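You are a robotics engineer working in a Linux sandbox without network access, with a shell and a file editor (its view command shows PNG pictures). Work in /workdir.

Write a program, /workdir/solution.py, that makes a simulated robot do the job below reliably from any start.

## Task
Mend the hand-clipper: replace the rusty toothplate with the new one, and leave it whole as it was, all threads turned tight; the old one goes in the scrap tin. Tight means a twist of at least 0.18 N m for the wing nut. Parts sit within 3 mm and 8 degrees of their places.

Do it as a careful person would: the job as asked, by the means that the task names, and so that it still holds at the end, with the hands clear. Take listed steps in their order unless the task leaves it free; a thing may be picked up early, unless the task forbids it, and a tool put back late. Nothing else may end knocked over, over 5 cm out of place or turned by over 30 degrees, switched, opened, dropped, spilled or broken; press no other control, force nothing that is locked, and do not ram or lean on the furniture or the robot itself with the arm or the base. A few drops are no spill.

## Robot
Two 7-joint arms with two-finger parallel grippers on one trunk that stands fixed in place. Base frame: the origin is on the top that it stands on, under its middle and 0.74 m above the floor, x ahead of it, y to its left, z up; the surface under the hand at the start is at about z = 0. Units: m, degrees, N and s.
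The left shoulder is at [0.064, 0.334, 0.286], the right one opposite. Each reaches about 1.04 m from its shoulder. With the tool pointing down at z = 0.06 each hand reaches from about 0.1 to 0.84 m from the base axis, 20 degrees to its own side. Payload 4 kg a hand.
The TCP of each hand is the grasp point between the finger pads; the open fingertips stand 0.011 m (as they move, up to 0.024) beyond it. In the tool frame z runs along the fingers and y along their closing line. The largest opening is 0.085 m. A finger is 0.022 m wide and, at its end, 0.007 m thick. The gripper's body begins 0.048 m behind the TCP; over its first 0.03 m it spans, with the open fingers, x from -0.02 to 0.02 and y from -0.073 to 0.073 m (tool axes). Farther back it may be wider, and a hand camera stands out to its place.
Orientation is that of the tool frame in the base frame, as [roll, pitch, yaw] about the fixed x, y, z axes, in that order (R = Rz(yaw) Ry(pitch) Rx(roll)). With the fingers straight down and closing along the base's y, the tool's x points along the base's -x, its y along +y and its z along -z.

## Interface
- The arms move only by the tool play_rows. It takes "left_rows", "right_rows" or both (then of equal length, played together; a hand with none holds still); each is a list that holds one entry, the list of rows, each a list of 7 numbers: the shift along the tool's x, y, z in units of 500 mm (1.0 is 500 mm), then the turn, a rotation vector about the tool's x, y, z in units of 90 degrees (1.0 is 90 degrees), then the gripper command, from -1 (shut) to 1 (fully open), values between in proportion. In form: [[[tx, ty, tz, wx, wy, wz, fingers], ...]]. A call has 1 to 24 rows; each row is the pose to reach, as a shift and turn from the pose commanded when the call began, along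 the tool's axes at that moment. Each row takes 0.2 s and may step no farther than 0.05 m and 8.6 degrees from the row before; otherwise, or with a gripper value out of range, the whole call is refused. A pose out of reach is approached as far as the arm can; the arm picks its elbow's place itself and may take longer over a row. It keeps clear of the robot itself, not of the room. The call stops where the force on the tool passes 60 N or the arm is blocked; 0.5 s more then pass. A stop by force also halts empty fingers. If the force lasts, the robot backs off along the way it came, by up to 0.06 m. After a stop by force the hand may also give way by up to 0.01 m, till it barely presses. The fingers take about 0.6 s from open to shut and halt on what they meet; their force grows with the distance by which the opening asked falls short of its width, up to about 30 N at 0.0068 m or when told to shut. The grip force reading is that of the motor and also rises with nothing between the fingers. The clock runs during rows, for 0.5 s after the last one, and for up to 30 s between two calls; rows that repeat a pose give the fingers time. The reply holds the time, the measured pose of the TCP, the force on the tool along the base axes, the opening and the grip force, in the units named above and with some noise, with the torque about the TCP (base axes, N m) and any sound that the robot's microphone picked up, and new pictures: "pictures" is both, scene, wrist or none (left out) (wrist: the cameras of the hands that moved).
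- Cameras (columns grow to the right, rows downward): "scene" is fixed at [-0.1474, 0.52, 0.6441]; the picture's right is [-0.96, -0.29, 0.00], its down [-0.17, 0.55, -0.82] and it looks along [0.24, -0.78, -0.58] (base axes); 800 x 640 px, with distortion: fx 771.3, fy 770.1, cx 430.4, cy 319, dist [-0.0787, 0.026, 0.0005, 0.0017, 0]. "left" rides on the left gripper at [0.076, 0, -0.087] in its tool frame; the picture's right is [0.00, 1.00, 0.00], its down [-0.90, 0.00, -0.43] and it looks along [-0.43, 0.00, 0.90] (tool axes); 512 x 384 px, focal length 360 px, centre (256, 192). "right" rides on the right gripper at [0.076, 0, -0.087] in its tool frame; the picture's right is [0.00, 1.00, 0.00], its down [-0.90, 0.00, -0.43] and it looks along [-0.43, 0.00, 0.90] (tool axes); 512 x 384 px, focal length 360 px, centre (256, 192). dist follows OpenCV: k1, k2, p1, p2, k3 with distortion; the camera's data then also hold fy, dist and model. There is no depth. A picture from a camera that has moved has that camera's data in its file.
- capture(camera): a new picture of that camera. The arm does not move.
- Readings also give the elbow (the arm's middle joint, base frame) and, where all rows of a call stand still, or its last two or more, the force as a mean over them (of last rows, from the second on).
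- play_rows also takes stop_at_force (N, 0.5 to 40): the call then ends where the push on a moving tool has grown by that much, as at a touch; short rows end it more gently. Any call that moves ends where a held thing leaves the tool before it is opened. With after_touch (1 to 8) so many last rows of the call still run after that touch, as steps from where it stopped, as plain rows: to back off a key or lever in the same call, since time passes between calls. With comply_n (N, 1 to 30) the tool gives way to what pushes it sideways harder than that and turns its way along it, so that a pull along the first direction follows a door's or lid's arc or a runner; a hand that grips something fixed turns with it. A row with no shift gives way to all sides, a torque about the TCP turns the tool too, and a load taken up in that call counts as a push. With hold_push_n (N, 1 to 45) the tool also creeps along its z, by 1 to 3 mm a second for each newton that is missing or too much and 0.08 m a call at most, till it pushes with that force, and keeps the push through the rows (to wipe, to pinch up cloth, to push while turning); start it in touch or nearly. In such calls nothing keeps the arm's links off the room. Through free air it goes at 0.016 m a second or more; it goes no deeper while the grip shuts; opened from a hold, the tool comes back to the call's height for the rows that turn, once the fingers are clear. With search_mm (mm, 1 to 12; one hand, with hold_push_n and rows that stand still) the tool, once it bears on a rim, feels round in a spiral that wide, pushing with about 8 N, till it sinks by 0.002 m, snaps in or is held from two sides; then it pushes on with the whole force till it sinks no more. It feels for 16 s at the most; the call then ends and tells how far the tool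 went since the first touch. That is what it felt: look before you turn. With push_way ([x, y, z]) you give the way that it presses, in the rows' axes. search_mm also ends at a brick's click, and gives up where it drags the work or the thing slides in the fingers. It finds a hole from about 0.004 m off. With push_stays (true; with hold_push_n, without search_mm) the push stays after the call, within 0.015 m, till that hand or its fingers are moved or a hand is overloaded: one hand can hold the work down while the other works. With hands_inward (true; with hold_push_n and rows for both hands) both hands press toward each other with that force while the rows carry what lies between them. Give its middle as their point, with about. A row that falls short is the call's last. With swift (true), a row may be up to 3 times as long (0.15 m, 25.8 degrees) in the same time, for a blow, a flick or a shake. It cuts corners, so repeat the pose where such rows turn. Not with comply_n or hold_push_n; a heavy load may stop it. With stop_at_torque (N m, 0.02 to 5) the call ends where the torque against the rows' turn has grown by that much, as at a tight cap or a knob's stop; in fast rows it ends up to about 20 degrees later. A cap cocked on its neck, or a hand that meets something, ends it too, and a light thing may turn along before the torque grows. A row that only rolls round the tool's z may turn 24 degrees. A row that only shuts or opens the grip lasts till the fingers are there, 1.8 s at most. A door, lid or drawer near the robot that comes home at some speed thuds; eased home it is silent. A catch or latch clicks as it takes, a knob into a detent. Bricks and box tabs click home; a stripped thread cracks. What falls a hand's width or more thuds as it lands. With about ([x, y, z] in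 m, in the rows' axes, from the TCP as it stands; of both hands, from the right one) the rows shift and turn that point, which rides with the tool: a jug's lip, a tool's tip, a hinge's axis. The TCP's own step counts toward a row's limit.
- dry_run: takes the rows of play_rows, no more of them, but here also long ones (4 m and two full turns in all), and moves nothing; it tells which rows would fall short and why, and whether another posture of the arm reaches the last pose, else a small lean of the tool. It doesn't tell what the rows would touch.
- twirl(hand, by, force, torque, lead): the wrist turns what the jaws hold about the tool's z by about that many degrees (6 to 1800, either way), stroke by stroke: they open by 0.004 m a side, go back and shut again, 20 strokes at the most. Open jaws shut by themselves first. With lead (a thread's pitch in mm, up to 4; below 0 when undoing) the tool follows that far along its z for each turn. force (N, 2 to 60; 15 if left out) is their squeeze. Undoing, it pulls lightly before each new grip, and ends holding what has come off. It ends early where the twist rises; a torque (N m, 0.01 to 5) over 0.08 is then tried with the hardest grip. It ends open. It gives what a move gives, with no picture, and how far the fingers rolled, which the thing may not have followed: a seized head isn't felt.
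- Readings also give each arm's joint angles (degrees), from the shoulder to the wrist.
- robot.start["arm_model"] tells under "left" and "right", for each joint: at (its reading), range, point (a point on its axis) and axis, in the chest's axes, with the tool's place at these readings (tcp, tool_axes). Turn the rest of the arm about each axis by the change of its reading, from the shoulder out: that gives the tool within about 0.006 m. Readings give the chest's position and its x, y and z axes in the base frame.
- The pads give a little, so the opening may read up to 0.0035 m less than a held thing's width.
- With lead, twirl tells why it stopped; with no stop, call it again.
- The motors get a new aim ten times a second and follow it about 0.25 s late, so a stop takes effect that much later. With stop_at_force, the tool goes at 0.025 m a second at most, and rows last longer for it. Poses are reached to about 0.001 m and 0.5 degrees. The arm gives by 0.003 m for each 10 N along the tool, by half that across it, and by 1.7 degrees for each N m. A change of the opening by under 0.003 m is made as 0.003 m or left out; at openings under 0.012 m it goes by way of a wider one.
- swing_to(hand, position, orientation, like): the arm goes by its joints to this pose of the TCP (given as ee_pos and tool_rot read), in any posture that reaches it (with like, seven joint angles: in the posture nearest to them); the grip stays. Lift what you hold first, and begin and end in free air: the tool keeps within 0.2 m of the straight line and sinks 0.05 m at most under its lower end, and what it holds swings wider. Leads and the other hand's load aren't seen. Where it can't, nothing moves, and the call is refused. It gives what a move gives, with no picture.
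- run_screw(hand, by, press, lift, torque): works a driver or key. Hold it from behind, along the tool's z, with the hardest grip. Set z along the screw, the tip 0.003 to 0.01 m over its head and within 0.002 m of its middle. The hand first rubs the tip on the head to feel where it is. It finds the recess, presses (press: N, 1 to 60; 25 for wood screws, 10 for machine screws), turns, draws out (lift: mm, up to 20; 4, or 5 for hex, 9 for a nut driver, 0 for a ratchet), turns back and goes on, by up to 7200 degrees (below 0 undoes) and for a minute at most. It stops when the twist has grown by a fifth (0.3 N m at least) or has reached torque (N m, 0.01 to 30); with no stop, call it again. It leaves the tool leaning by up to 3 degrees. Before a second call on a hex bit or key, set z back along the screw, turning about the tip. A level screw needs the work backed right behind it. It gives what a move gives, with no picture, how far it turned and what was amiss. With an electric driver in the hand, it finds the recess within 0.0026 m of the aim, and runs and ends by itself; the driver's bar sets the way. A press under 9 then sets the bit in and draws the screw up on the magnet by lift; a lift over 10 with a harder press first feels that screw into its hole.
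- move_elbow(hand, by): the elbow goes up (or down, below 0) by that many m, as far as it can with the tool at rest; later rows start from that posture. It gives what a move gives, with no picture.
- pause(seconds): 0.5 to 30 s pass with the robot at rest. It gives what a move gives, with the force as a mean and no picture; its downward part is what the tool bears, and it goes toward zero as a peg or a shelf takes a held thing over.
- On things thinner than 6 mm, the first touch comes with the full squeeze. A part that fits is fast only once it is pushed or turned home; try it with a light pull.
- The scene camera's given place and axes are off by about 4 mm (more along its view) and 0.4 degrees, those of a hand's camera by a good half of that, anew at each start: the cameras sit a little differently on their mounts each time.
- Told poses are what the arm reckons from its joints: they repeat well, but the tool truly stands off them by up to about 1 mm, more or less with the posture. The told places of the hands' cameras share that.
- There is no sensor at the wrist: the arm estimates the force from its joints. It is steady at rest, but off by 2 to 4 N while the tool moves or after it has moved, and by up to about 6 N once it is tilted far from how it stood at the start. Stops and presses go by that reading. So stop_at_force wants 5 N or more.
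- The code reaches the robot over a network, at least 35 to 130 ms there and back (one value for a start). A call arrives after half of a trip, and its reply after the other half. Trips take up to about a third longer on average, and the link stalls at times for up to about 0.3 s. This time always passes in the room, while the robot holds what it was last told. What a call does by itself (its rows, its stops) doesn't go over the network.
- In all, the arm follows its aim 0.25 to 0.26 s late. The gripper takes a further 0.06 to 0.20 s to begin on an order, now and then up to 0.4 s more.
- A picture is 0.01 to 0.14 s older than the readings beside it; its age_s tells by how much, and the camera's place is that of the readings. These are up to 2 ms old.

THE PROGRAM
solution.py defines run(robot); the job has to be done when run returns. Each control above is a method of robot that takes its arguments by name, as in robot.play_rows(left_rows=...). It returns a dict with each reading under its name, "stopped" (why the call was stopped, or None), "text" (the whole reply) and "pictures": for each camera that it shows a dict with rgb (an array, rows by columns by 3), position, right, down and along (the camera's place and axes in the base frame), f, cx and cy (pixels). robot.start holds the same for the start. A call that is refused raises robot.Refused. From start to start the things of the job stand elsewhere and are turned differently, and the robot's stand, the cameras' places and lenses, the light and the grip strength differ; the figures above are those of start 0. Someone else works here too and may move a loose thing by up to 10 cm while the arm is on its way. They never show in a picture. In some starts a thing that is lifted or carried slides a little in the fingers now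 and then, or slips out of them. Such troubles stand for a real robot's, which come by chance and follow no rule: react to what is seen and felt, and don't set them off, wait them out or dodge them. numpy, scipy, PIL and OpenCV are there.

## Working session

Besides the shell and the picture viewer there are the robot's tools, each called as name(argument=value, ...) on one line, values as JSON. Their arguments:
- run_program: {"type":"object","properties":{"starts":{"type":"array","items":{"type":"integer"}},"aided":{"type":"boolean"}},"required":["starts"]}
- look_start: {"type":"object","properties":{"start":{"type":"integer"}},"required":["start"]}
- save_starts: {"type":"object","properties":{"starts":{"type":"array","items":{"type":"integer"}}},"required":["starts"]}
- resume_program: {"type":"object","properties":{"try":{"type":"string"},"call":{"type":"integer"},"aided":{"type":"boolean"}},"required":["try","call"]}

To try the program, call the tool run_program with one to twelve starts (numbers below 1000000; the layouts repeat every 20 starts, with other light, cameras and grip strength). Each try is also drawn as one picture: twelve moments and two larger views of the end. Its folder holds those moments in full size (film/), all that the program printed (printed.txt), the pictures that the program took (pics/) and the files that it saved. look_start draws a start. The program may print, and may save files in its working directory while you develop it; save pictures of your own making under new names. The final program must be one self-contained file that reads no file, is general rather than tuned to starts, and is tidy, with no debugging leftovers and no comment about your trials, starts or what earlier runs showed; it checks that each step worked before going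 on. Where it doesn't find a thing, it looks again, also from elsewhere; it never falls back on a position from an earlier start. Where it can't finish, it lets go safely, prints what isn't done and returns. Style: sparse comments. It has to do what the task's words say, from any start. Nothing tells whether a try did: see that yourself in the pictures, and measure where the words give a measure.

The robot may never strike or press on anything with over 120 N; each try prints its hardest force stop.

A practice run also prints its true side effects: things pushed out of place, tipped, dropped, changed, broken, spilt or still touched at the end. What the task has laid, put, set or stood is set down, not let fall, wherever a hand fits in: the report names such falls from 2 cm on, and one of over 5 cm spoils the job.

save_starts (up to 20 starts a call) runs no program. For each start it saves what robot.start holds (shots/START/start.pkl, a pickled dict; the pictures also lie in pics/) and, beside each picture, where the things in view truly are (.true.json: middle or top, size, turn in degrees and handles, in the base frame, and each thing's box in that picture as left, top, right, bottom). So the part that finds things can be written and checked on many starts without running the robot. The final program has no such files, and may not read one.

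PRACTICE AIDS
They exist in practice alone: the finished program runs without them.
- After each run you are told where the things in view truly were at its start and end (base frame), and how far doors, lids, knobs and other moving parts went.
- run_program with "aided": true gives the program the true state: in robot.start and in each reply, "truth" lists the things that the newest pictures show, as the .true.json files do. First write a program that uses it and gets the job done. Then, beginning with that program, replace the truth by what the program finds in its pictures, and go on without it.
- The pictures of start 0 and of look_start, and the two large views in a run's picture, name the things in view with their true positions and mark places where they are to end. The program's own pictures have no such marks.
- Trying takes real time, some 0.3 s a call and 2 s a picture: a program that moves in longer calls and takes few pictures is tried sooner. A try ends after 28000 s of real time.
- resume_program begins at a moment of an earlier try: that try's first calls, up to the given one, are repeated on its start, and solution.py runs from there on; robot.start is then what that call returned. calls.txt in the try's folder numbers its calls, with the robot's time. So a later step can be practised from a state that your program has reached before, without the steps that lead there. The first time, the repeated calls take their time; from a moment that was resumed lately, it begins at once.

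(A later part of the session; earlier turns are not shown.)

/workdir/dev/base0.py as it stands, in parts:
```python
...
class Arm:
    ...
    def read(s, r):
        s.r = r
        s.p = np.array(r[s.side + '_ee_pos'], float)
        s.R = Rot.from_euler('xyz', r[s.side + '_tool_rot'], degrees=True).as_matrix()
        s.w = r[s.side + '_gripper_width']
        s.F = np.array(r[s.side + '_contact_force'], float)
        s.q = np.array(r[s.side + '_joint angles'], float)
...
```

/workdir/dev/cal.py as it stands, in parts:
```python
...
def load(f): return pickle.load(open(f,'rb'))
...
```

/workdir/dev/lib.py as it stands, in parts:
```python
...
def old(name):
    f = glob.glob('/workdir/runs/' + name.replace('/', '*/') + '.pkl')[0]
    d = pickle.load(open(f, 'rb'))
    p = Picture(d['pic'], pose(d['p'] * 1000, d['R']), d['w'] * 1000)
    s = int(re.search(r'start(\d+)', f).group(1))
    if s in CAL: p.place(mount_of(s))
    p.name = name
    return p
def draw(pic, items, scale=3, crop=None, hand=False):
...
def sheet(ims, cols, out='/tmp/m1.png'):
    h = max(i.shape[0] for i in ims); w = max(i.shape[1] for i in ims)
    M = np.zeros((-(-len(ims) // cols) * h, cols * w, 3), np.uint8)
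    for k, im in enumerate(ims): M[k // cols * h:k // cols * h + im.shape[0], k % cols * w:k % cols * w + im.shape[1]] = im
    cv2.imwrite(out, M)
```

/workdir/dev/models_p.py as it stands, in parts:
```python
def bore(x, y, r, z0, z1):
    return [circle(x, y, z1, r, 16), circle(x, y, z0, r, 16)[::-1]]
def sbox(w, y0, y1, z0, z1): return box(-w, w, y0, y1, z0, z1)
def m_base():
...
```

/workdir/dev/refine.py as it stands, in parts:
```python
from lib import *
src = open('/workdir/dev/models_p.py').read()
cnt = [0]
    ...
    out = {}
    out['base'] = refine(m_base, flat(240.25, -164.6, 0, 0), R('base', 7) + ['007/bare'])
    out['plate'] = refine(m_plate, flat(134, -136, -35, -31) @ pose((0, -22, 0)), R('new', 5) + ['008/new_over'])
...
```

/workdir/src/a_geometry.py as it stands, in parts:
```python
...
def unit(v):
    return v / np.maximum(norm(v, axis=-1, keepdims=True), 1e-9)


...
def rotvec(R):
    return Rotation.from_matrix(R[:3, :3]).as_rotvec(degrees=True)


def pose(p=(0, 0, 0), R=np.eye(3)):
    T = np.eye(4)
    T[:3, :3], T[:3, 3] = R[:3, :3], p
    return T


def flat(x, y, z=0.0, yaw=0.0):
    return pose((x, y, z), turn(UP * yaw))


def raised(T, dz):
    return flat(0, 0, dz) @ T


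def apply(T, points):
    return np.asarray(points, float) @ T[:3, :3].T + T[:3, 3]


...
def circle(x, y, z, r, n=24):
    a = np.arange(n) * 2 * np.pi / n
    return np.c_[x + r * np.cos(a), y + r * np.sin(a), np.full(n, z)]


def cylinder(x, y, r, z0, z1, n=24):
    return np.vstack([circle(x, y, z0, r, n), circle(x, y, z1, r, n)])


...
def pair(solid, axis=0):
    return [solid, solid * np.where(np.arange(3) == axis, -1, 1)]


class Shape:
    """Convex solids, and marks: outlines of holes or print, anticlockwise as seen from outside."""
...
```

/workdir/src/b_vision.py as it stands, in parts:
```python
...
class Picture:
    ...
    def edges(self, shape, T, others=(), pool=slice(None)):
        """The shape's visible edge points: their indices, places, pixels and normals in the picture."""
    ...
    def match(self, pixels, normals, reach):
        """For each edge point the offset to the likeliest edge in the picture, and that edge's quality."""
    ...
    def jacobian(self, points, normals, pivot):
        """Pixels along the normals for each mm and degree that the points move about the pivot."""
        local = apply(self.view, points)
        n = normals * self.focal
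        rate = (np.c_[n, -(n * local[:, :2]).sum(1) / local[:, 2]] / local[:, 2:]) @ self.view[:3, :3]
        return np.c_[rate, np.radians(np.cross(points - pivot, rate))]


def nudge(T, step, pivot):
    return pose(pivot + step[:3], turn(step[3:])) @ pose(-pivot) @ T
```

View /tmp/m1.png

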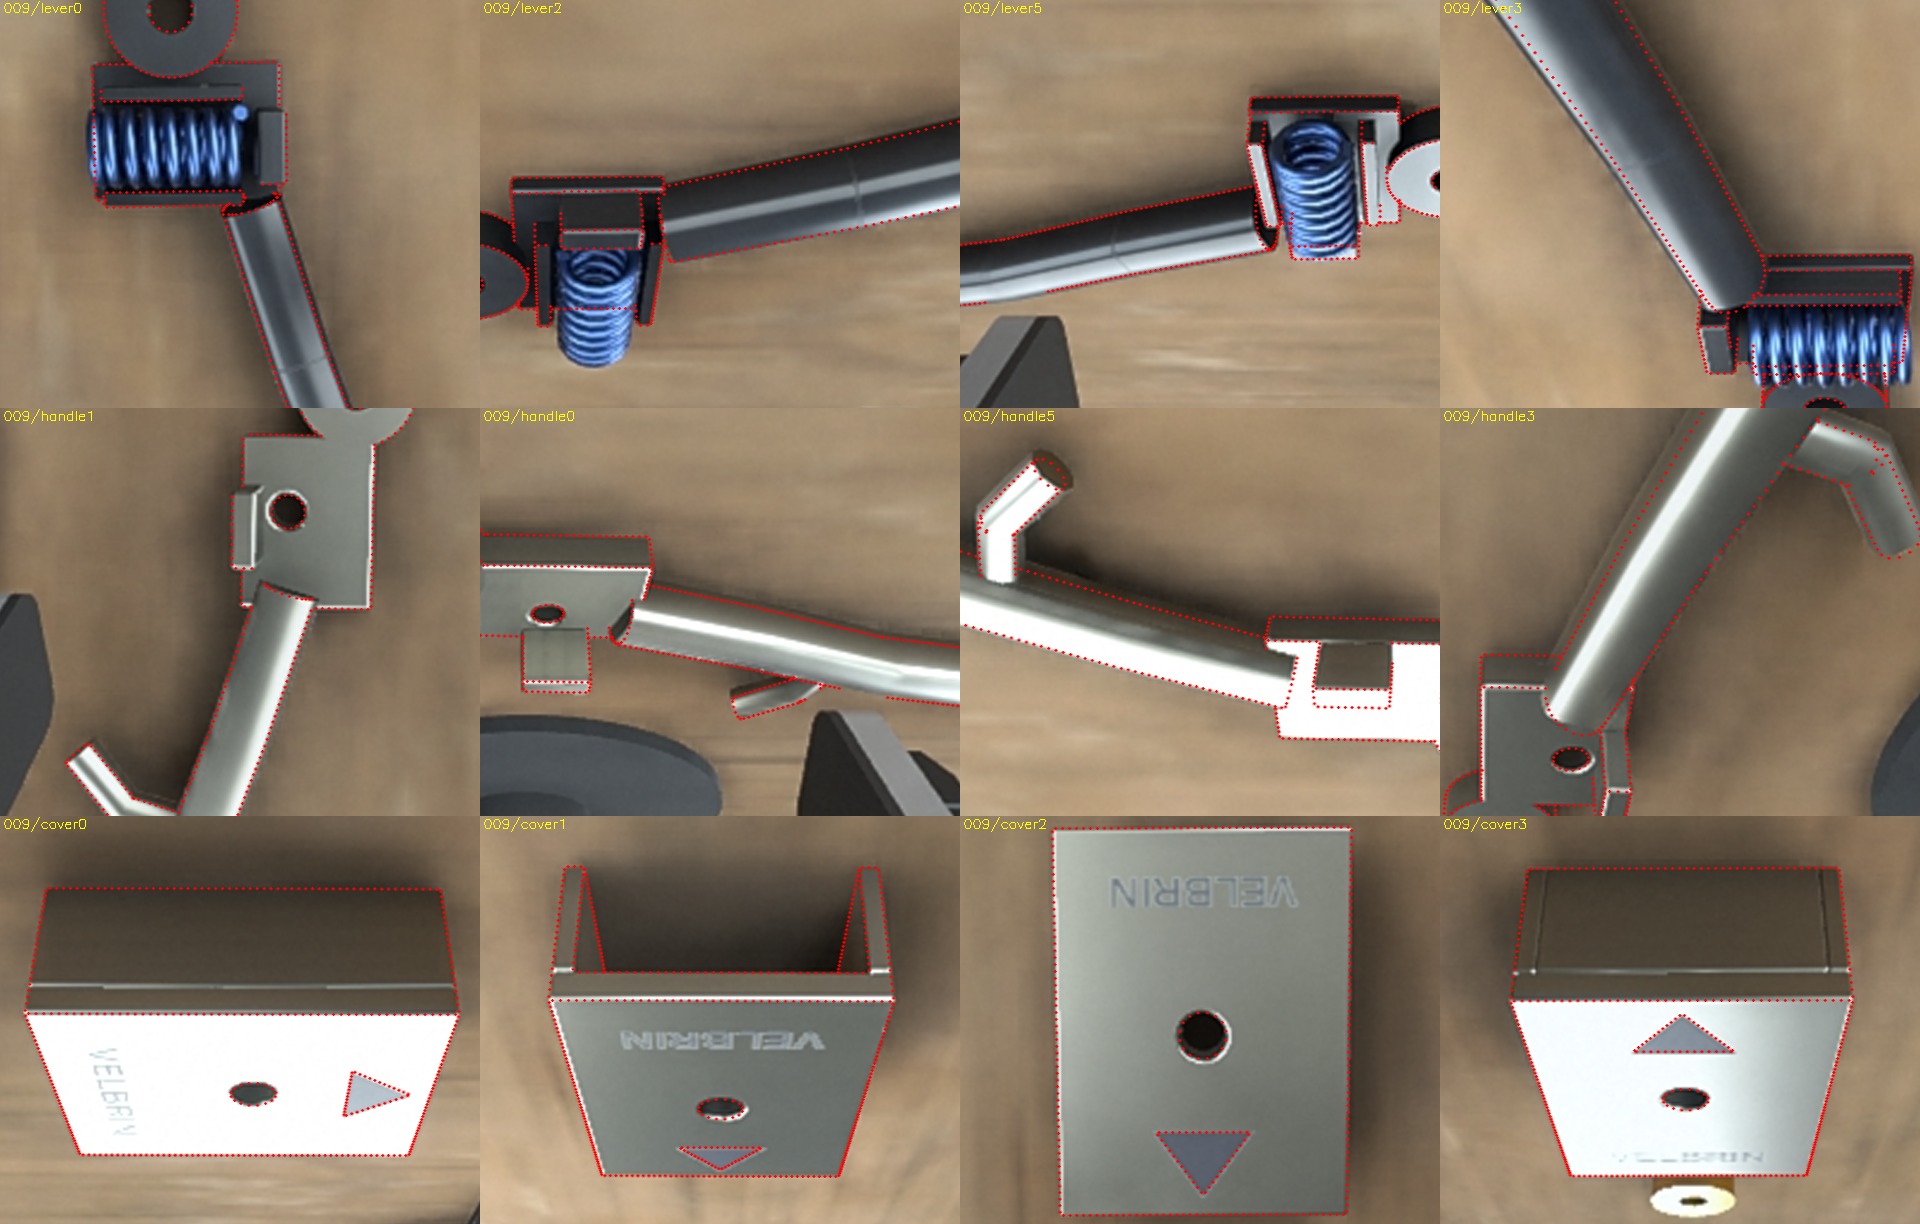

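View /tmp/m2.png

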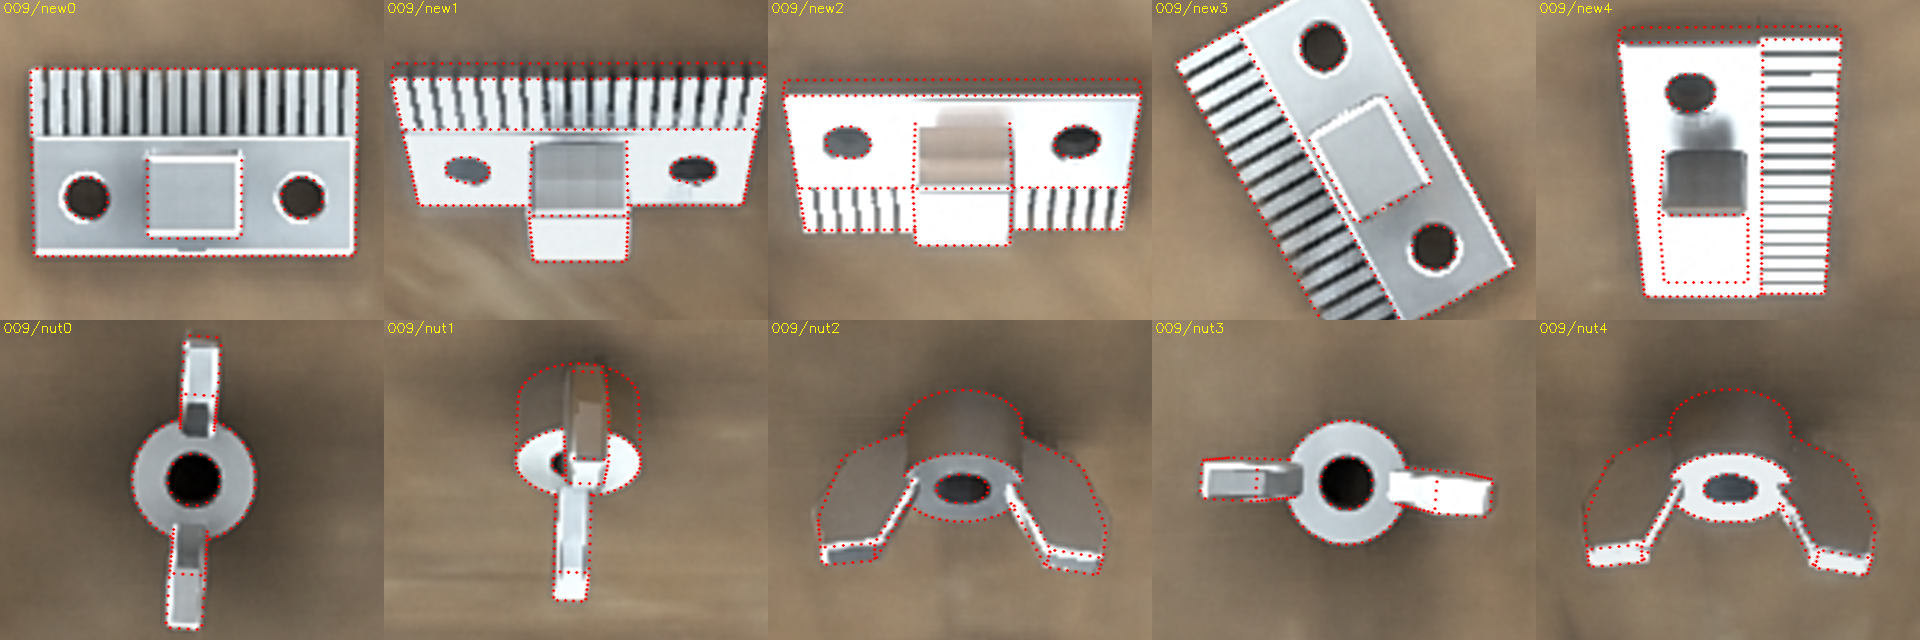

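View /tmp/m3.png

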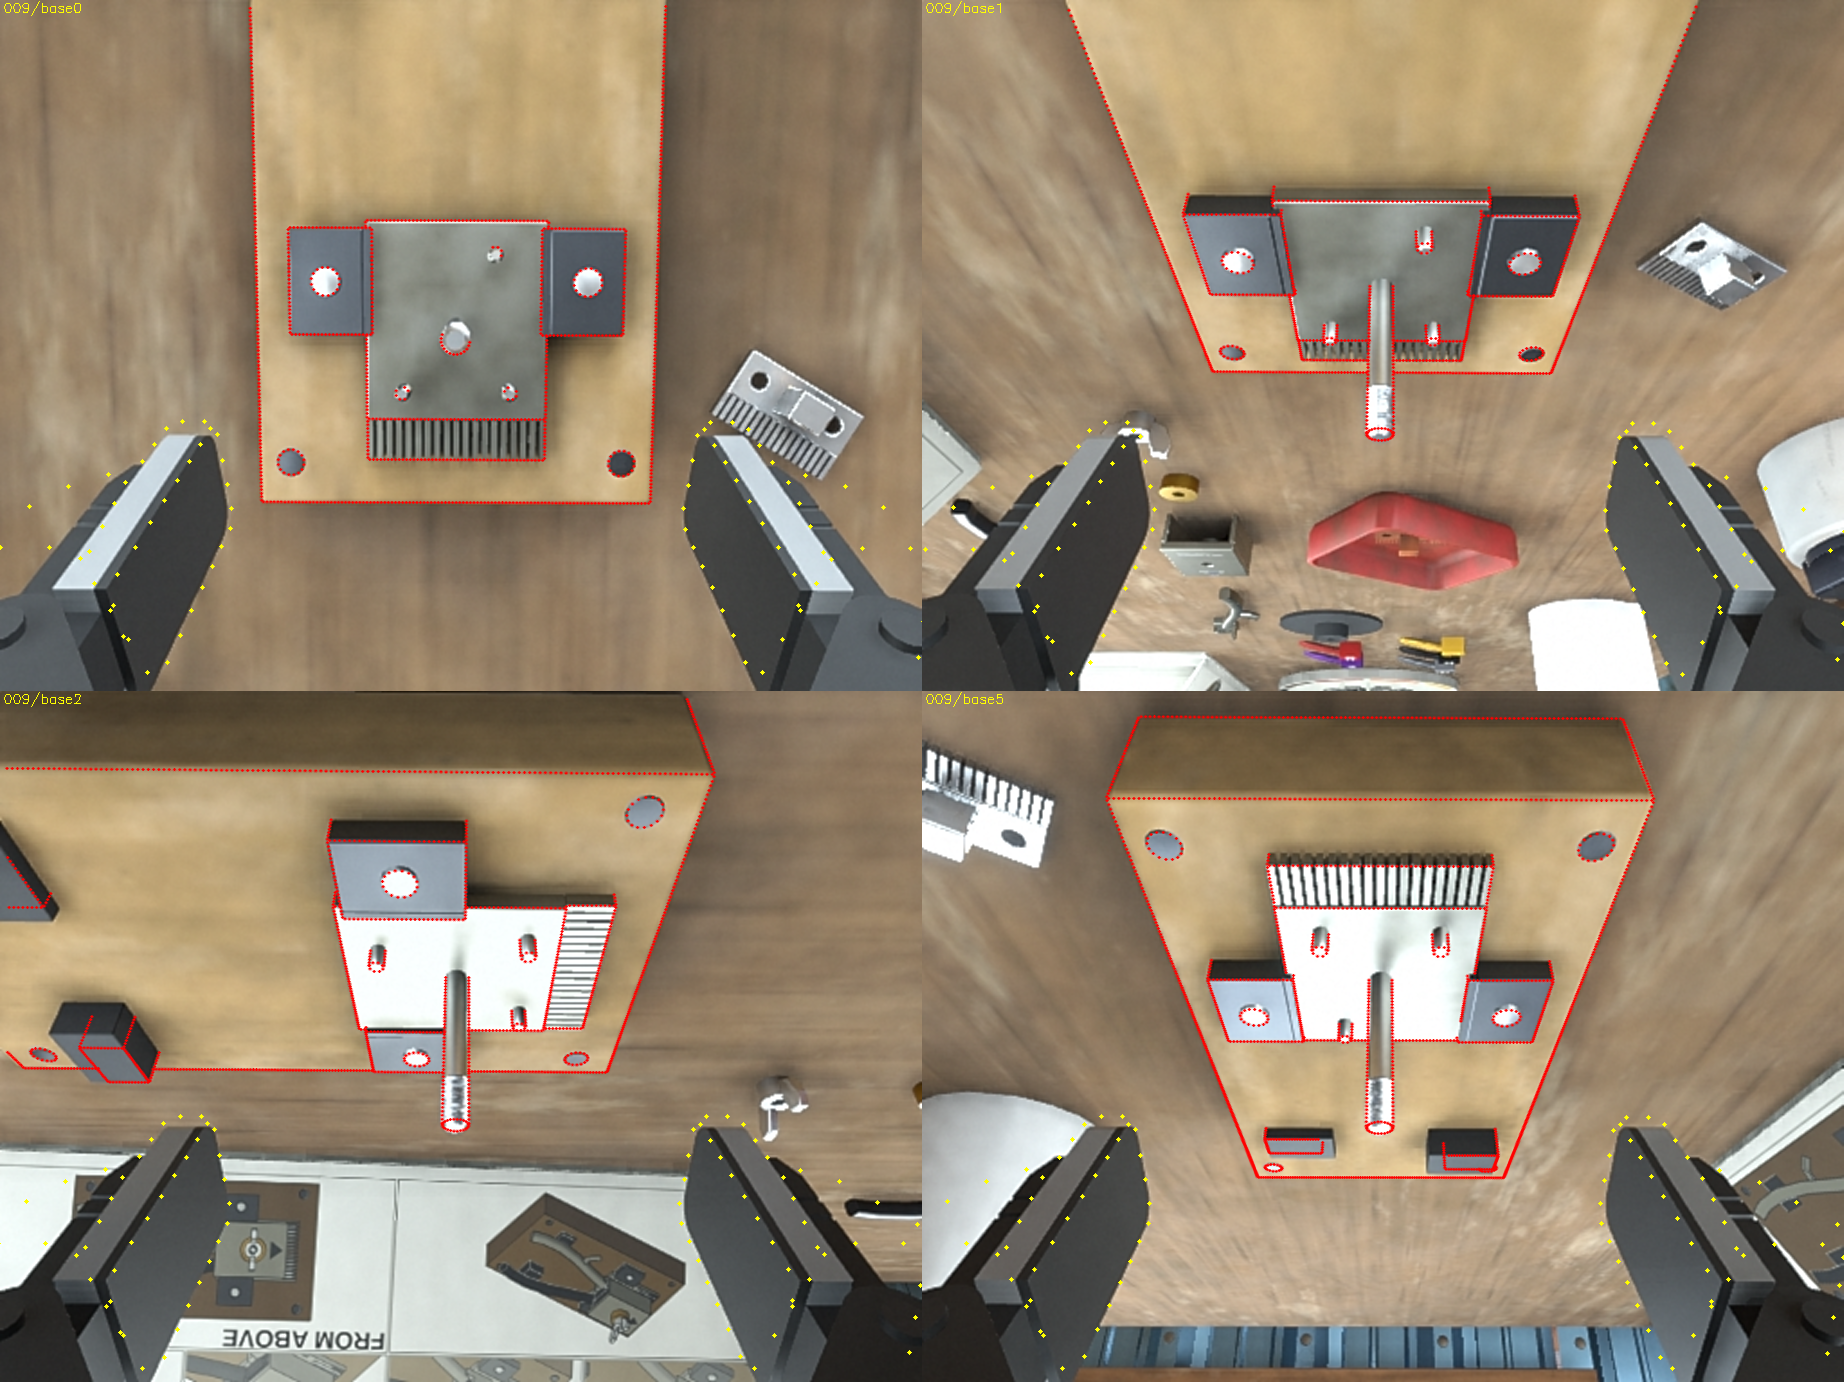

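```bash
cd /workdir/dev; python refine.py save >/dev/null; python - <<'EOF'
import re
s=open('models_p.py').read()
s=re.sub(r"box\(P\(24.9\).*P\(35.1\)\),", "box(P(19), P(44), P(-107), P(-93.5), 30, P(41.5)), box(P(-44), P(-19), P(-107), P(-93.5), 30, P(35)),", s)
s=s.replace("P(40.5), P(4.4), P(5.7))","P(40.3), P(4.4), P(5.2), P(2.5), P(2.2))").replace("P(46.3), P(4.4), P(5.9))","P(46.7), P(4.4), P(5.2), P(2.5), P(2.2))").replace("P(40.9), P(2.2))","P(40.9), P(2.2), P(2.6), 1, 1)").replace("P(40.8), P(","P(38.5), P(").replace("P(40.8), z","P(38.5), z")
s=s.replace("def sbox","""def rod(nodes, z, r, h, a, b):
    nodes, solids = np.array([(x, y, z) for x, y in nodes], float), []
    ring = np.array([(u * i, v * j) for u, v in ((r, a), (b, h)) for i in (-1, 1) for j in (-1, 1)])
    for a, b in zip(nodes, nodes[1:]):
        section = np.outer(ring[:, 0], unit(np.cross(b - a, UP))) + np.outer(ring[:, 1], UP)
        solids.append(np.vstack([a + section, b + section]))
    return solids
def sbox""",1)
open('models_p.py','w').write(s)
s=open('refine.py').read()
s=s.replace("+ ['007/bare'])","+ ['007/bare', '008/handle_above', '007/cal1', '007/cal2'][:1])")
open('refine.py','w').write(s)
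EOF
python refine.py save >/dev/null; python refine.py save; sed -n 10,100p models_p.py | sed 's/P(\([-0-9.]*\))/\1/g'
```

```text
m_base [ 240.23 -164.64    0.  ] [0.   0.   0.03] rms 0.43 score 0.73 off [0.38 0.5  0.4 ]
    3.7>3.7 34>34.0 -12>-12.0 38.6>38.6 3.8>3.8 24.1>24.1 54.5>54.5 -143.7>-143.8 49.5>49.5 -28.1>-28.1 24.8>24.7 36.1>36.1 34.3>34.3 22.2>22.2 43.8>43.8 -25.9>-25.9 1.9>1.9 37>37.0 18>18.0 43.7>43.7 -111.4>-111.7 -94.2>-94.2 41.5>41.5 -43.8>-43.8 -18.4>-18.4 -108.4>-111.6 -94.1>-94.2 34.9>34.9 2.9>2.9 77.9>77.9 14>14.0 16.7>16.7 41>41.0 -9.8>-9.8 -19.3>-19.3 40.7>40.7
m_plate [ 123.34 -153.92  -35.  ] [  0.     0.   -30.71] rms 0.53 score 0.68 off [0.17 0.48 0.18]
    37.7>37.7 14>14.0 17.2>17.2 2.8>2.8 21.1>21.1 9.5>9.5 25.3>25.3 33.9>33.9 37.3>37.3 5.6>5.5 13.8>13.8 23.7>23.7 48.9>48.9
m_lever [453.6  208.48 -41.5 ] [-0.    0.    0.74] rms 0.62 score 0.69 off [0.45 0.34 0.12]
    47.7>47.7 44.1>43.8 -10.6>-10.5 10.6>10.6 48.9>48.9 10.2>10.2 7.2>7.2 10.5>10.5 22.3>22.3 41.6>41.6 -12.4>-12.4 16.7>16.8 -29.5>-29.5 -8.2>-8.2 -13.6>-13.5 -11.4>-11.4 -29.8>-29.8 -27.5>-27.5 12.9>13.0 17.1>17.0 -26.1>-26.1 -15.2>-15.1 51.3>51.3 11.9>11.8 19.4>19.4 28.5>28.5 33.3>33.2 -105.8>-105.4 32>31.9 -127.3>-127.1 28>28.0 -140.3>-140.4 46.5>46.3 4>4.1 4.4>4.0 2.8>2.4 3.7>3.9 3.3>3.3
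m_handle [398.52 397.18 -35.  ] [ 0.   -0.   -1.44] rms 0.73 score 0.62 off [0.38 0.28 0.11]
    41>41.1 9.2>9.2 8>8.0 12.3>12.3 38.9>38.9 -16.9>-16.9 3>3.0 -34.2>-34.2 -7.8>-7.8 -17>-16.9 -13.6>-13.6 -26.1>-26.1 -15.4>-15.5 51.6>51.7 -9.7>-9.7 -16.9>-16.9 -26.2>-26.0 -31.1>-30.9 -105.6>-105.5 -30.1>-29.9 -127.6>-127.4 -26>-25.8 -141.7>-141.8 39.7>39.7 4.3>4.4 4.3>4.1 1.9>1.9 4.1>4.3 -70.2>-70.2 -34.9>-34.7 -67.3>-67.3 -42.2>-42.1 -58.2>-58.2 41>41.0 2.1>2.2 1.7>1.7 3.3>3.3 -10>-10.0 -19.2>-19.2 2.6>2.6
m_cover [349.99 120.42 -40.  ] [-0.    0.   -0.05] rms 0.45 score 0.72 off [0.17 0.23 0.25]
    21.5>21.5 -30>-30.0 26.9>26.9 57.7>57.7 7>7.0 14.3>14.3 18.8>18.8 3.5>3.5 23.8>23.8
m_washer [350.13  40.65 -62.  ] [ 0. -0.  0.] rms 0.51 score 0.83 off [0.21 0.2  0.14]
    69.8>69.8 10.2>10.2 2.9>2.9
m_nut [350.94 -29.71 -70.  ] [ 0.    0.   -4.05] rms 0.64 score 0.64 off [0.25 0.33 0.11]
    78.9>78.9 2>2.0 71.7>71.8 13.8>13.7 76.2>76.0 16.1>16.1 84.8>84.7 15.6>15.6 88.6>88.6 9.1>9.1 87.4>87.1 6.1>6.2 7.2>7.2 3.1>3.1
def sbox(w, y0, y1, z0, z1): return box(-w, w, y0, y1, z0, z1)
def m_base():
    sx, r = 46, 3.7
    cx, cy, cz, cr = 34.0, -12.0, 38.6, 3.8
    bw = 24.1; zt = 35
    return ([sbox(54.5, -143.8, 49.5, 0, 30), sbox(bw, -28.1, 24.7, 30, zt), sbox(bw, 23, 36.1, 30, 34.3),
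             *pair(box(22.2, 43.8, -25.9, 1.9, 30, 37.0)),
             box(18.0, 43.7, -111.7, -94.2, 30, 41.5), box(-43.8, -18.4, -111.6, -94.2, 30, 34.9),
             cylinder(0, 0, 2.9, 35, 77.9, 12), *pair(cylinder(14.0, 16.7, 1.8, 35, 41.0, 8)), cylinder(-9.8, -19.3, 1.8, 35, 40.7, 8)],
            [circle(x, y, 30.3, r, 16) for x in (-sx, sx) for y in (38, -132)] + [circle(x, cy, cz, cr, 16) for x in (-cx, cx)])
def m_plate():
    z = 37.7; hx, hy, r = 14.0, 17.2, 2.8; w = 21.1
    return ([sbox(w, 9.5, 25.3, 35, z), sbox(w, 25.3, 33.9, 35, 37.3), sbox(5.5, 13.8, 23.7, z, 48.9)],
            bore(hx, hy, r, 35, z) + bore(-hx, hy, r, 35, z))
def m_handle():
    z = 41.1
    return ([cylinder(0, 0, 9.2, 35, z), sbox(8.0, 4.5, 12.3, 38.9, z), box(-16.9, 3.0, -34.2, -7.8, 35, z),
             box(-16.9, -13.6, -26.1, -15.5, z, 51.7),
             *rod([(-9.7, -31), (-16.9, -54.5), (-26.0, -80), (-30.9, -105.5), (-29.9, -127.4), (-25.8, -141.8)], 39.7, 4.4, 4.1, 1.9, 4.3),
             *rod([(-26, -70.2), (-34.7, -67.3), (-42.1, -58.2)], 41.0, 2.2, 1.7, 1, 1)],
            bore(0, 0, 3.3, 35, z) + bore(-10.0, -19.2, 2.6, 35, z))
def m_lever():
    z = 47.7; f = 43.8; lx0, lx1, lz = -10.5, 10.6, 48.9
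    return ([cylinder(0, 0, 10.2, 41.5, z), *pair(box(7.2, 10.5, 3, 22.3, 41.6, z)), box(-12.4, 16.8, -29.5, -8.2, 41.5, f),
             box(lx0, lx1, -13.5, -11.4, f, lz), box(lx0, lx1, -29.8, -27.5, f, lz), box(13.0, 17.0, -26.1, -15.1, f, 51.3),
             *rod([(11.8, -30), (19.4, -54.5), (28.5, -80), (33.2, -105.4), (31.9, -127.1), (28.0, -140.4)], 46.3, 4.1, 4.0, 2.4, 3.9)],
            bore(0, 0, 3.3, 41.5, z))
def m_spring():
    h, r = 12.0, 6.0
    return [cylinder(0, 0, r, -h, h, 16)[:, ::-1] + (0, -20.5, 50.5)], []
def m_cover():
    w, y0, y1, z = 21.5, -30.0, 26.9, 57.7
    t = 7.0; ty = 14.3; i = 18.8
    return ([sbox(w, y0, y1, z, 62), *pair(box(i, w, y0, y1, 40, z)), sbox(i, 24.5, y1, 40, z)],
            bore(0, 0, 3.5, z, 62) + [np.array([(-t, ty, 62), (t, ty, 62), (0, 23.8, 62)])])
def m_washer():
    z = 69.8
    return [cylinder(0, 0, 10.2, 62, z)], bore(0, 0, 2.9, 62, z)
def m_nut():
    z = 78.9; t = 2.0
    wing = [(6, 71.8), (13.7, 76.0), (16.1, 84.7), (15.6, 88.6), (9.1, 87.1), (6.2, z)]
    return [cylinder(0, 0, 7.2, 70, z), *pair(np.array([(x, y, h) for x, h in wing for y in (-t, t)]))], bore(0, 0, 3.1, 70, z)
```

```bash
cd /workdir/dev; python - <<'EOF'
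import re
s=open('models_p.py').read()
a=s.index('def rod('); b=s.index('def sbox')
s=s[:a]+s[b:]
s=re.sub(r"P\(39.7\), P\(4.4\), P\(4.1\), P\(1.9\), P\(4.3\)\)","40.4, 4.45, 5.4)",s)
s=re.sub(r"P\(46.3\), P\(4.1\), P\(4.0\), P\(2.4\), P\(3.9\)\)","46.9, 4.45, 5.4)",s)
s=re.sub(r"P\(41.0\), P\(2.2\), P\(1.7\), 1, 1\)","P(41.0), P(2.2), P(2.6))",s)
s=s.replace("bore(P(-10.0), P(-19.2)","bore(-10, P(-19.2)").replace("P(43.8); lx0","P(44.4); lx0")
open('models_p.py','w').write(s)
EOF
python refine.py save >/dev/null; python refine.py save | sed -n 5,8p; python - <<'EOF'
import pickle,numpy as np
np.set_printoptions(precision=1,suppress=True,linewidth=200)
for i in (0,9,12):
    s=pickle.load(open(f'/workdir/shots/{i}/start.pkl','rb'))
    for side in ('left','right')[:2 if i==0 else 1]:
        m=s['arm_model'][side]; P=(np.array(m['point'])+s['chest position'])*1000; t=(np.array(m['tcp'])+s['chest position'])*1000
        print(side,P[0],P[1],np.linalg.norm(P[3]-P[1]).round(1),np.linalg.norm(P[5]-P[3]).round(1),np.linalg.norm(t-P[5]).round(1),np.array(m['range'])[:,1])
for i in range(20):
    s=pickle.load(open(f'/workdir/shots/{i}/start.pkl','rb'))
    print(i,np.array(s['left_ee_pos'])*1000,np.array(s['left_tool_rot']),s['left_joint angles'][6],np.array(s['right_ee_pos'])*1000,s['right_joint angles'][6], s['pictures']['left']['f'])
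EOF
```

```text
m_lever [453.63 208.45 -41.5 ] [0.   0.   0.65] rms 0.63 score 0.68 off [0.5  0.31 0.3 ]
    48>48.0 44.6>44.5 -10.5>-10.5 10.6>10.6 49>49.0 10.1>10.1 7.2>7.2 10.5>10.5 22.3>22.3 41.9>42.0 -12.3>-12.3 16.6>16.6 -29.4>-29.4 -8.2>-8.2 -13.5>-13.5 -11.4>-11.4 -29.7>-29.7 -27.5>-27.5 12.9>12.9 17>17.1 -26.1>-26.1 -15.2>-15.2 51.4>51.4 11.7>11.6 19.2>19.2 28.3>28.2 33.1>33.1 -105.2>-105.1 32>32.0 -127>-126.9 28.1>28.1 -140>-140.0 3.3>3.3
m_handle [398.53 397.22 -35.  ] [ 0.   -0.   -1.53] rms 0.63 score 0.64 off [0.55 0.32 0.35]
    40.8>40.7 9.2>9.2 8>8.0 12.4>12.4 38.7>38.6 -16.9>-16.9 3.1>3.1 -34.2>-34.2 -7.8>-7.8 -16.9>-16.9 -13.4>-13.4 -26.1>-26.1 -15.5>-15.5 51.2>51.2 -9.6>-9.6 -16.9>-16.9 -25.9>-25.9 -31>-30.9 -105.3>-105.2 -30.1>-30.1 -127.4>-127.4 -25.9>-25.9 -141.8>-141.8 -70.3>-70.3 -34.8>-34.8 -67.6>-67.6 -42.1>-42.1 -58.4>-58.4 40.9>40.9 2.3>2.3 1.9>1.9 3.3>3.3 -19.3>-19.3 2.6>2.6
left [ 60.2 330.  157.7] [ 64.1 333.7 286. ] 420.7 314.4 309.5 [175. 126. 175. 145. 175. 117. 175.]
right [  60.2 -330.   157.7] [  59.9 -335.4  286. ] 420.8 314.4 309.5 [175. 126. 175. 145. 175. 117. 175.]
left [ 59.8 330.  157.4] [ 60.8 335.3 285.7] 420.8 314.4 309.5 [175. 126. 175. 145. 175. 117. 175.]
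left [ 59.9 330.  157.5] [ 62.7 334.6 285.8] 420.9 314.4 309.5 [175. 126. 175. 145. 175. 117. 175.]
0 [456.4 -59.3 379. ] [179.9   0.1 180. ] 136.7 [ 434.4 -535.   274.6] -139.4 359.5
1 [543.  -18.1 290.4] [-180.    0. -180.] 140.1 [ 368.1 -507.7  333.4] -145.6 359.5
2 [426.8 170.8 358. ] [-180.    0.  180.] 141.0 [ 502.8 -205.5  272. ] 140.6 359.5
3 [457.7 -45.3 379.2] [-180.    0.  180.] 132.3 [ 440.7 -502.6  339.3] -144.3 359.5
4 [459.   27.1 379.8] [-179.9    0.1 -179.9] 141.6 [ 341.6 -308.2  355.6] 126.2 359.5
5 [456.8 -50.4 378.8] [-180.    0.  180.] 137.4 [ 400.1 -516.   310.6] -143.3 359.5
6 [453.1  77.2 340.5] [ 180.    0. -180.] 141.2 [ 339.1 -310.2  376.3] 146.9 359.5
7 [368.8  74.5 346.2] [-180.    0. -180.] 136.3 [ 364.4 -280.3  347.8] 131.6 359.5
8 [456.   62.7 379.6] [ 180.     0.1 -179.9] 141.1 [ 494.6 -452.   337. ] -140.5 359.5
9 [449.   98.7 273.5] [-180.    0. -180.] 138.5 [ 393.8 -237.9  304.5] 117.2 359.5
10 [478.9 257.2 302.5] [-180.     0.  -179.9] 138.8 [536.2 -86.6 275.6] 141.6 359.5
11 [459.  -30.6 379.6] [-179.9    0.1  179.9] 138.9 [ 398.7 -483.8  369.4] -149.0 359.5
12 [543.3  -8.2 303.5] [ 180.     0.1 -180. ] 142.3 [ 448.7 -462.3  296.2] -145.7 359.5
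13 [458.8 -32.  379. ] [-180.     0.  -179.9] 133.6 [ 478.6 -440.8  365.7] -142.0 359.5
14 [453.4 -76.5 321.3] [180.   0. 180.] 130.6 [ 390.7 -462.6  347.8] -153.4 359.5
15 [457.2 -48.6 379. ] [-180.    0.  180.] 137.5 [ 403.3 -558.3  351.9] -139.3 359.5
16 [456.9 -53.8 379.4] [ 180.     0.  -179.9] 137.1 [ 416.  -469.8  279.9] -142.0 359.5
17 [541.3 -48.5 299.5] [ 180.    0. -180.] 138.8 [ 367.9 -507.6  323.1] -145.2 359.5
18 [543.4   8.5 300.2] [-180.    0. -180.] 140.8 [ 374.2 -394.1  323.2] 139.7 359.5
19 [537.5 -84.6 293.2] [-180.    0. -180.] 134.9 [ 366.3 -502.4  355.9] -146.6 359.5
```

```bash
cd /workdir/src; cat > c_models.py <<'EOF'


def bore(x, y, r, z0, z1):
    return [circle(x, y, z1, r, 16), circle(x, y, z0, r, 16)[::-1]]


def slab(half, y0, y1, z0, z1):
    return box(-half, half, y0, y1, z0, z1)


# The clipper's parts are drawn as assembled: origin on the table under the stud, y toward the teeth.
STUD_TOP, PIN_TOP = 78.0, 41.0
BLOCK = Shape(
    [slab(54.5, -143.8, 49.5, 0, 30), slab(24.1, -28.1, 24.7, 30, 35), slab(24.1, 23, 36.1, 30, 34.3),
     *pair(box(22.2, 43.8, -25.9, 1.9, 30, 37)), box(18, 43.8, -111.7, -94.2, 30, 41.5), box(-43.8, -18, -111.7, -94.2, 30, 35),
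     cylinder(0, 0, 2.9, 35, STUD_TOP, 12), *pair(cylinder(14, 16.8, 1.8, 35, PIN_TOP, 8)), cylinder(-9.9, -19.3, 1.8, 35, PIN_TOP, 8)],
    [circle(x, y, 30.3, 3.7, 16) for x in (-46, 46) for y in (38, -132)] + [circle(x, -12, 38.6, 3.8, 16) for x in (-34, 34)], step=2.5)
PLATE = Shape(
    [slab(21.1, 9.1, 24.9, 35, 37.7), slab(21.1, 24.9, 33.5, 35, 37.3), slab(5.7, 13.4, 23.3, 37.7, 49)],
    bore(14, 16.8, 2.8, 35, 37.7) + bore(-14, 16.8, 2.8, 35, 37.7))
HANDLE = Shape(
    [cylinder(0, 0, 9.2, 35, 40.8), slab(8, 4.5, 12.4, 38.5, 40.8), box(-16.9, 3.1, -34.2, -7.8, 35, 40.8),
     box(-16.9, -13.4, -26.1, -15.5, 40.8, 51.4),
     *rod([(-9.6, -31), (-16.9, -54.5), (-25.9, -80), (-30.9, -105.2), (-30.1, -127.4), (-25.9, -141.8)], 40.4, 4.45, 5.4),
     *rod([(-26, -70.3), (-34.8, -67.6), (-42.1, -58.4)], 40.9, 2.3)],
    bore(0, 0, 3.3, 35, 40.8) + bore(-10, -19.3, 2.6, 35, 40.8))
LEVER = Shape(
    [cylinder(0, 0, 10.1, 41.5, 47.9), *pair(box(7.2, 10.5, 3, 22.3, 41.5, 47.9)), box(-12.3, 16.6, -29.5, -8.2, 41.5, 44.5),
     slab(10.5, -13.5, -11.4, 44.5, 49), slab(10.5, -29.7, -27.5, 44.5, 49), box(13, 17.1, -26.1, -15.2, 44.5, 51.4),
     *rod([(11.6, -30), (19.2, -54.5), (28.2, -80), (33.1, -105.1), (32, -126.9), (28.1, -140)], 46.9, 4.45, 5.4)],
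    bore(0, 0, 3.3, 41.5, 47.9))
SPRING = Shape([cylinder(0, 0, 6, -12, 12, 16)[:, ::-1] + (0, -20.5, 50.5)])
COVER = Shape(
    [slab(21.5, -30, 26.9, 57.7, 62), *pair(box(18.8, 21.5, -30, 26.9, 40, 57.7)), slab(18.8, 24.5, 26.9, 40, 57.7)],
    bore(0, 0, 3.5, 57.7, 62) + [np.array([(-7, 14.3, 62), (7, 14.3, 62), (0, 23.8, 62)])])
WASHER = Shape([cylinder(0, 0, 10.2, 62, 69.8)], bore(0, 0, 3, 62, 69.8))
WING = [(6, 71.8), (13.7, 76), (16.1, 84.7), (15.6, 88.6), (9.1, 87.1), (6.2, 78.9)]
NUT = Shape([cylinder(0, 0, 7.2, 70, 78.9), *pair(np.array([(x, y, z) for x, z in WING for y in (-2, 2)]))], bore(0, 0, 3.1, 70, 78.9))
EOF
cat >> b_vision.py <<'EOF'


def weigh(shape, index, offsets, quality, reach):
    return quality * shape.length[index] / (1 + (offsets / (0.6 * reach)) ** 2)


def fit(shape, T, pictures, slack, frame=None, others=(), reaches=(4, 2.5, 1.5, 1, 0.8)):
    """Move the shape till its edges lie on the pictures'. slack: how far it is expected to go along and about frame's axes."""
    frame = pose(apply(T, shape.middle)) if frame is None else frame
    pivot, axes = frame[:3, 3], np.kron(np.eye(2), frame[:3, :3])
    stiffness, moved, score = np.diag(np.maximum(slack, 1e-3) ** -2.0), np.zeros(6), 0.0
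    for reach in reaches:
        H, g, found, total = stiffness.copy(), -stiffness @ moved, 0.0, 10.0
        for picture in pictures:
            index, points, pixels, normals = picture.edges(shape, T, others)
            if len(index):
                offsets, quality = picture.match(pixels, normals, reach)
                J = picture.jacobian(points, normals, pivot) @ axes
                weights = weigh(shape, index, offsets, quality, reach)
                H += J.T @ (J * weights[:, None])
                g += J.T @ (weights * offsets)
                found += (shape.length[index] * quality * np.exp(-offsets ** 2 / 2)).sum()
                total += shape.length[index].sum()
        step = np.linalg.solve(H, g)
        T, moved, score = nudge(T, axes @ step, pivot), moved + step, found / total
    return T, score
EOF
cd ../dev; cat > t1.py <<'EOF'
from lib import *
np.set_printoptions(precision=2, suppress=True, linewidth=200)
C = flat(240.23, -164.64, 0, 0.03); ims = []
for name, sh, z0, on in (('007/handle_shut', HANDLE, None, [PLATE]), ('007/handle_up', HANDLE, 53, [PLATE]), ('008/handle_above', HANDLE, 53, [PLATE]), ('008/handle_in', HANDLE, 42, [PLATE]), ('007/lever_shut', LEVER, None, [PLATE, HANDLE]), ('008/lever_above', LEVER, 46.5, [PLATE]), ('008/lever_in', LEVER, 36, [PLATE]),
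                         ('008/cover_above', COVER, 48, [PLATE]), ('008/washer_above', WASHER, 26, [PLATE, COVER]), ('007/nut_up', NUT, 22, [PLATE, COVER, WASHER]), ('008/new_pins', PLATE, 14, []), ('008/new_done', PLATE, 0, [])):
    p = old(name)
    T = raised(C, z0 or 0)
    oth = [(SPRING, T)] if sh is LEVER else []
    t0 = time.time()
    T, s = fit(sh, T, [p], [3, 3, 3, 3, 3, 3], others=oth, reaches=(6, 4, 3, 2, 1.5, 1, 0.8))
    B, sb = fit(BLOCK, C, [p], [2, 2, 1, .1, .1, 1], others=[(sh, T)] + [(o, C) for o in on])
    rel = inv(B) @ T
    print(name, 'score', round(s, 2), round(sb, 2), 'base', (inv(C) @ B)[:3, 3], rotvec(inv(C) @ B)[2].round(2), 'axis', apply(rel, [0, 0, sh.low[2]]), rotvec(rel), 'in tool', apply(inv(p.tool) @ T, [0, 0, sh.low[2]]), round(time.time() - t0, 2))
    ims.append(draw(p, [(sh, T)] + oth, 2, (240, 200)))
sheet(ims, 4)
EOF
python t1.py
```

```text
007/handle_shut score 0.51 0.74 base [ 0.03 -0.19  0.  ] 0.02 axis [-0.57  0.09 33.76] [-1.57 -0.51 -1.77] in tool [50.82 -0.06 27.63] 0.04
007/handle_up score 0.2 0.75 base [-0.04  0.02  0.1 ] 0.0 axis [-2.81  1.4  86.03] [0.09 7.13 2.59] in tool [50.67 -0.88 27.97] 0.03
008/handle_above score 0.22 0.77 base [-0.21  0.08  0.  ] -0.01 axis [-3.02  1.26 90.22] [2.67 7.29 2.81] in tool [51.74 -1.65 23.6 ] 0.03
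008/handle_in score 0.39 0.8 base [ 0.07 -0.18  0.18] -0.01 axis [-2.52  0.59 80.5 ] [ 4.2   4.64 -0.12] in tool [51.74 -1.03 19.99] 0.03
007/lever_shut score 0.52 0.77 base [-0.01 -0.01 -0.13] 0.02 axis [ 0.27  0.11 41.3 ] [-0.18 -0.78  0.35] in tool [52.35 -1.48 25.94] 0.04
008/lever_above score 0.54 0.81 base [-0.12  0.32 -0.01] 0.02 axis [ 0.27 -2.65 87.09] [ 0.81 -0.31  1.37] in tool [50.58 -2.   26.46] 0.04
008/lever_in score 0.33 0.81 base [ 0.05 -0.22  0.21] 0.01 axis [ 0.22 -1.38 77.93] [ 0.05 -0.29  0.66] in tool [51.19 -1.7  24.85] 0.04
008/cover_above score 0.67 0.7 base [-0.29 -0.15  0.55] -0.04 axis [ 0.43  0.59 81.83] [ 0.12 -0.04 -0.09] in tool [-1.61 -0.13 38.32] 0.03
008/washer_above score 0.63 0.71 base [ 0.01 -0.11  0.22] -0.07 axis [ 0.3   1.55 86.11] [ 0.54 -1.13  0.08] in tool [-2.16 -0.41 26.96] 0.03
007/nut_up score 0.48 0.67 base [ 0.11 -0.09  0.13] 0.06 axis [-0.05  0.22 93.75] [-0.42 -1.56 -3.68] in tool [ 0.82  0.04 27.72] 0.04
008/new_pins score 0.48 0.61 base [-0.1   0.06 -0.19] 0.06 axis [-0.1  -0.35 52.33] [-5.3   1.05  0.74] in tool [-17.59   0.23  27.03] 0.03
008/new_done score 0.54 0.64 base [ 0.01 -0.03  0.08] 0.02 axis [-0.23 -0.55 35.2 ] [-0.83 -0.45  0.4 ] in tool [-18.16   1.04  65.61] 0.03
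```

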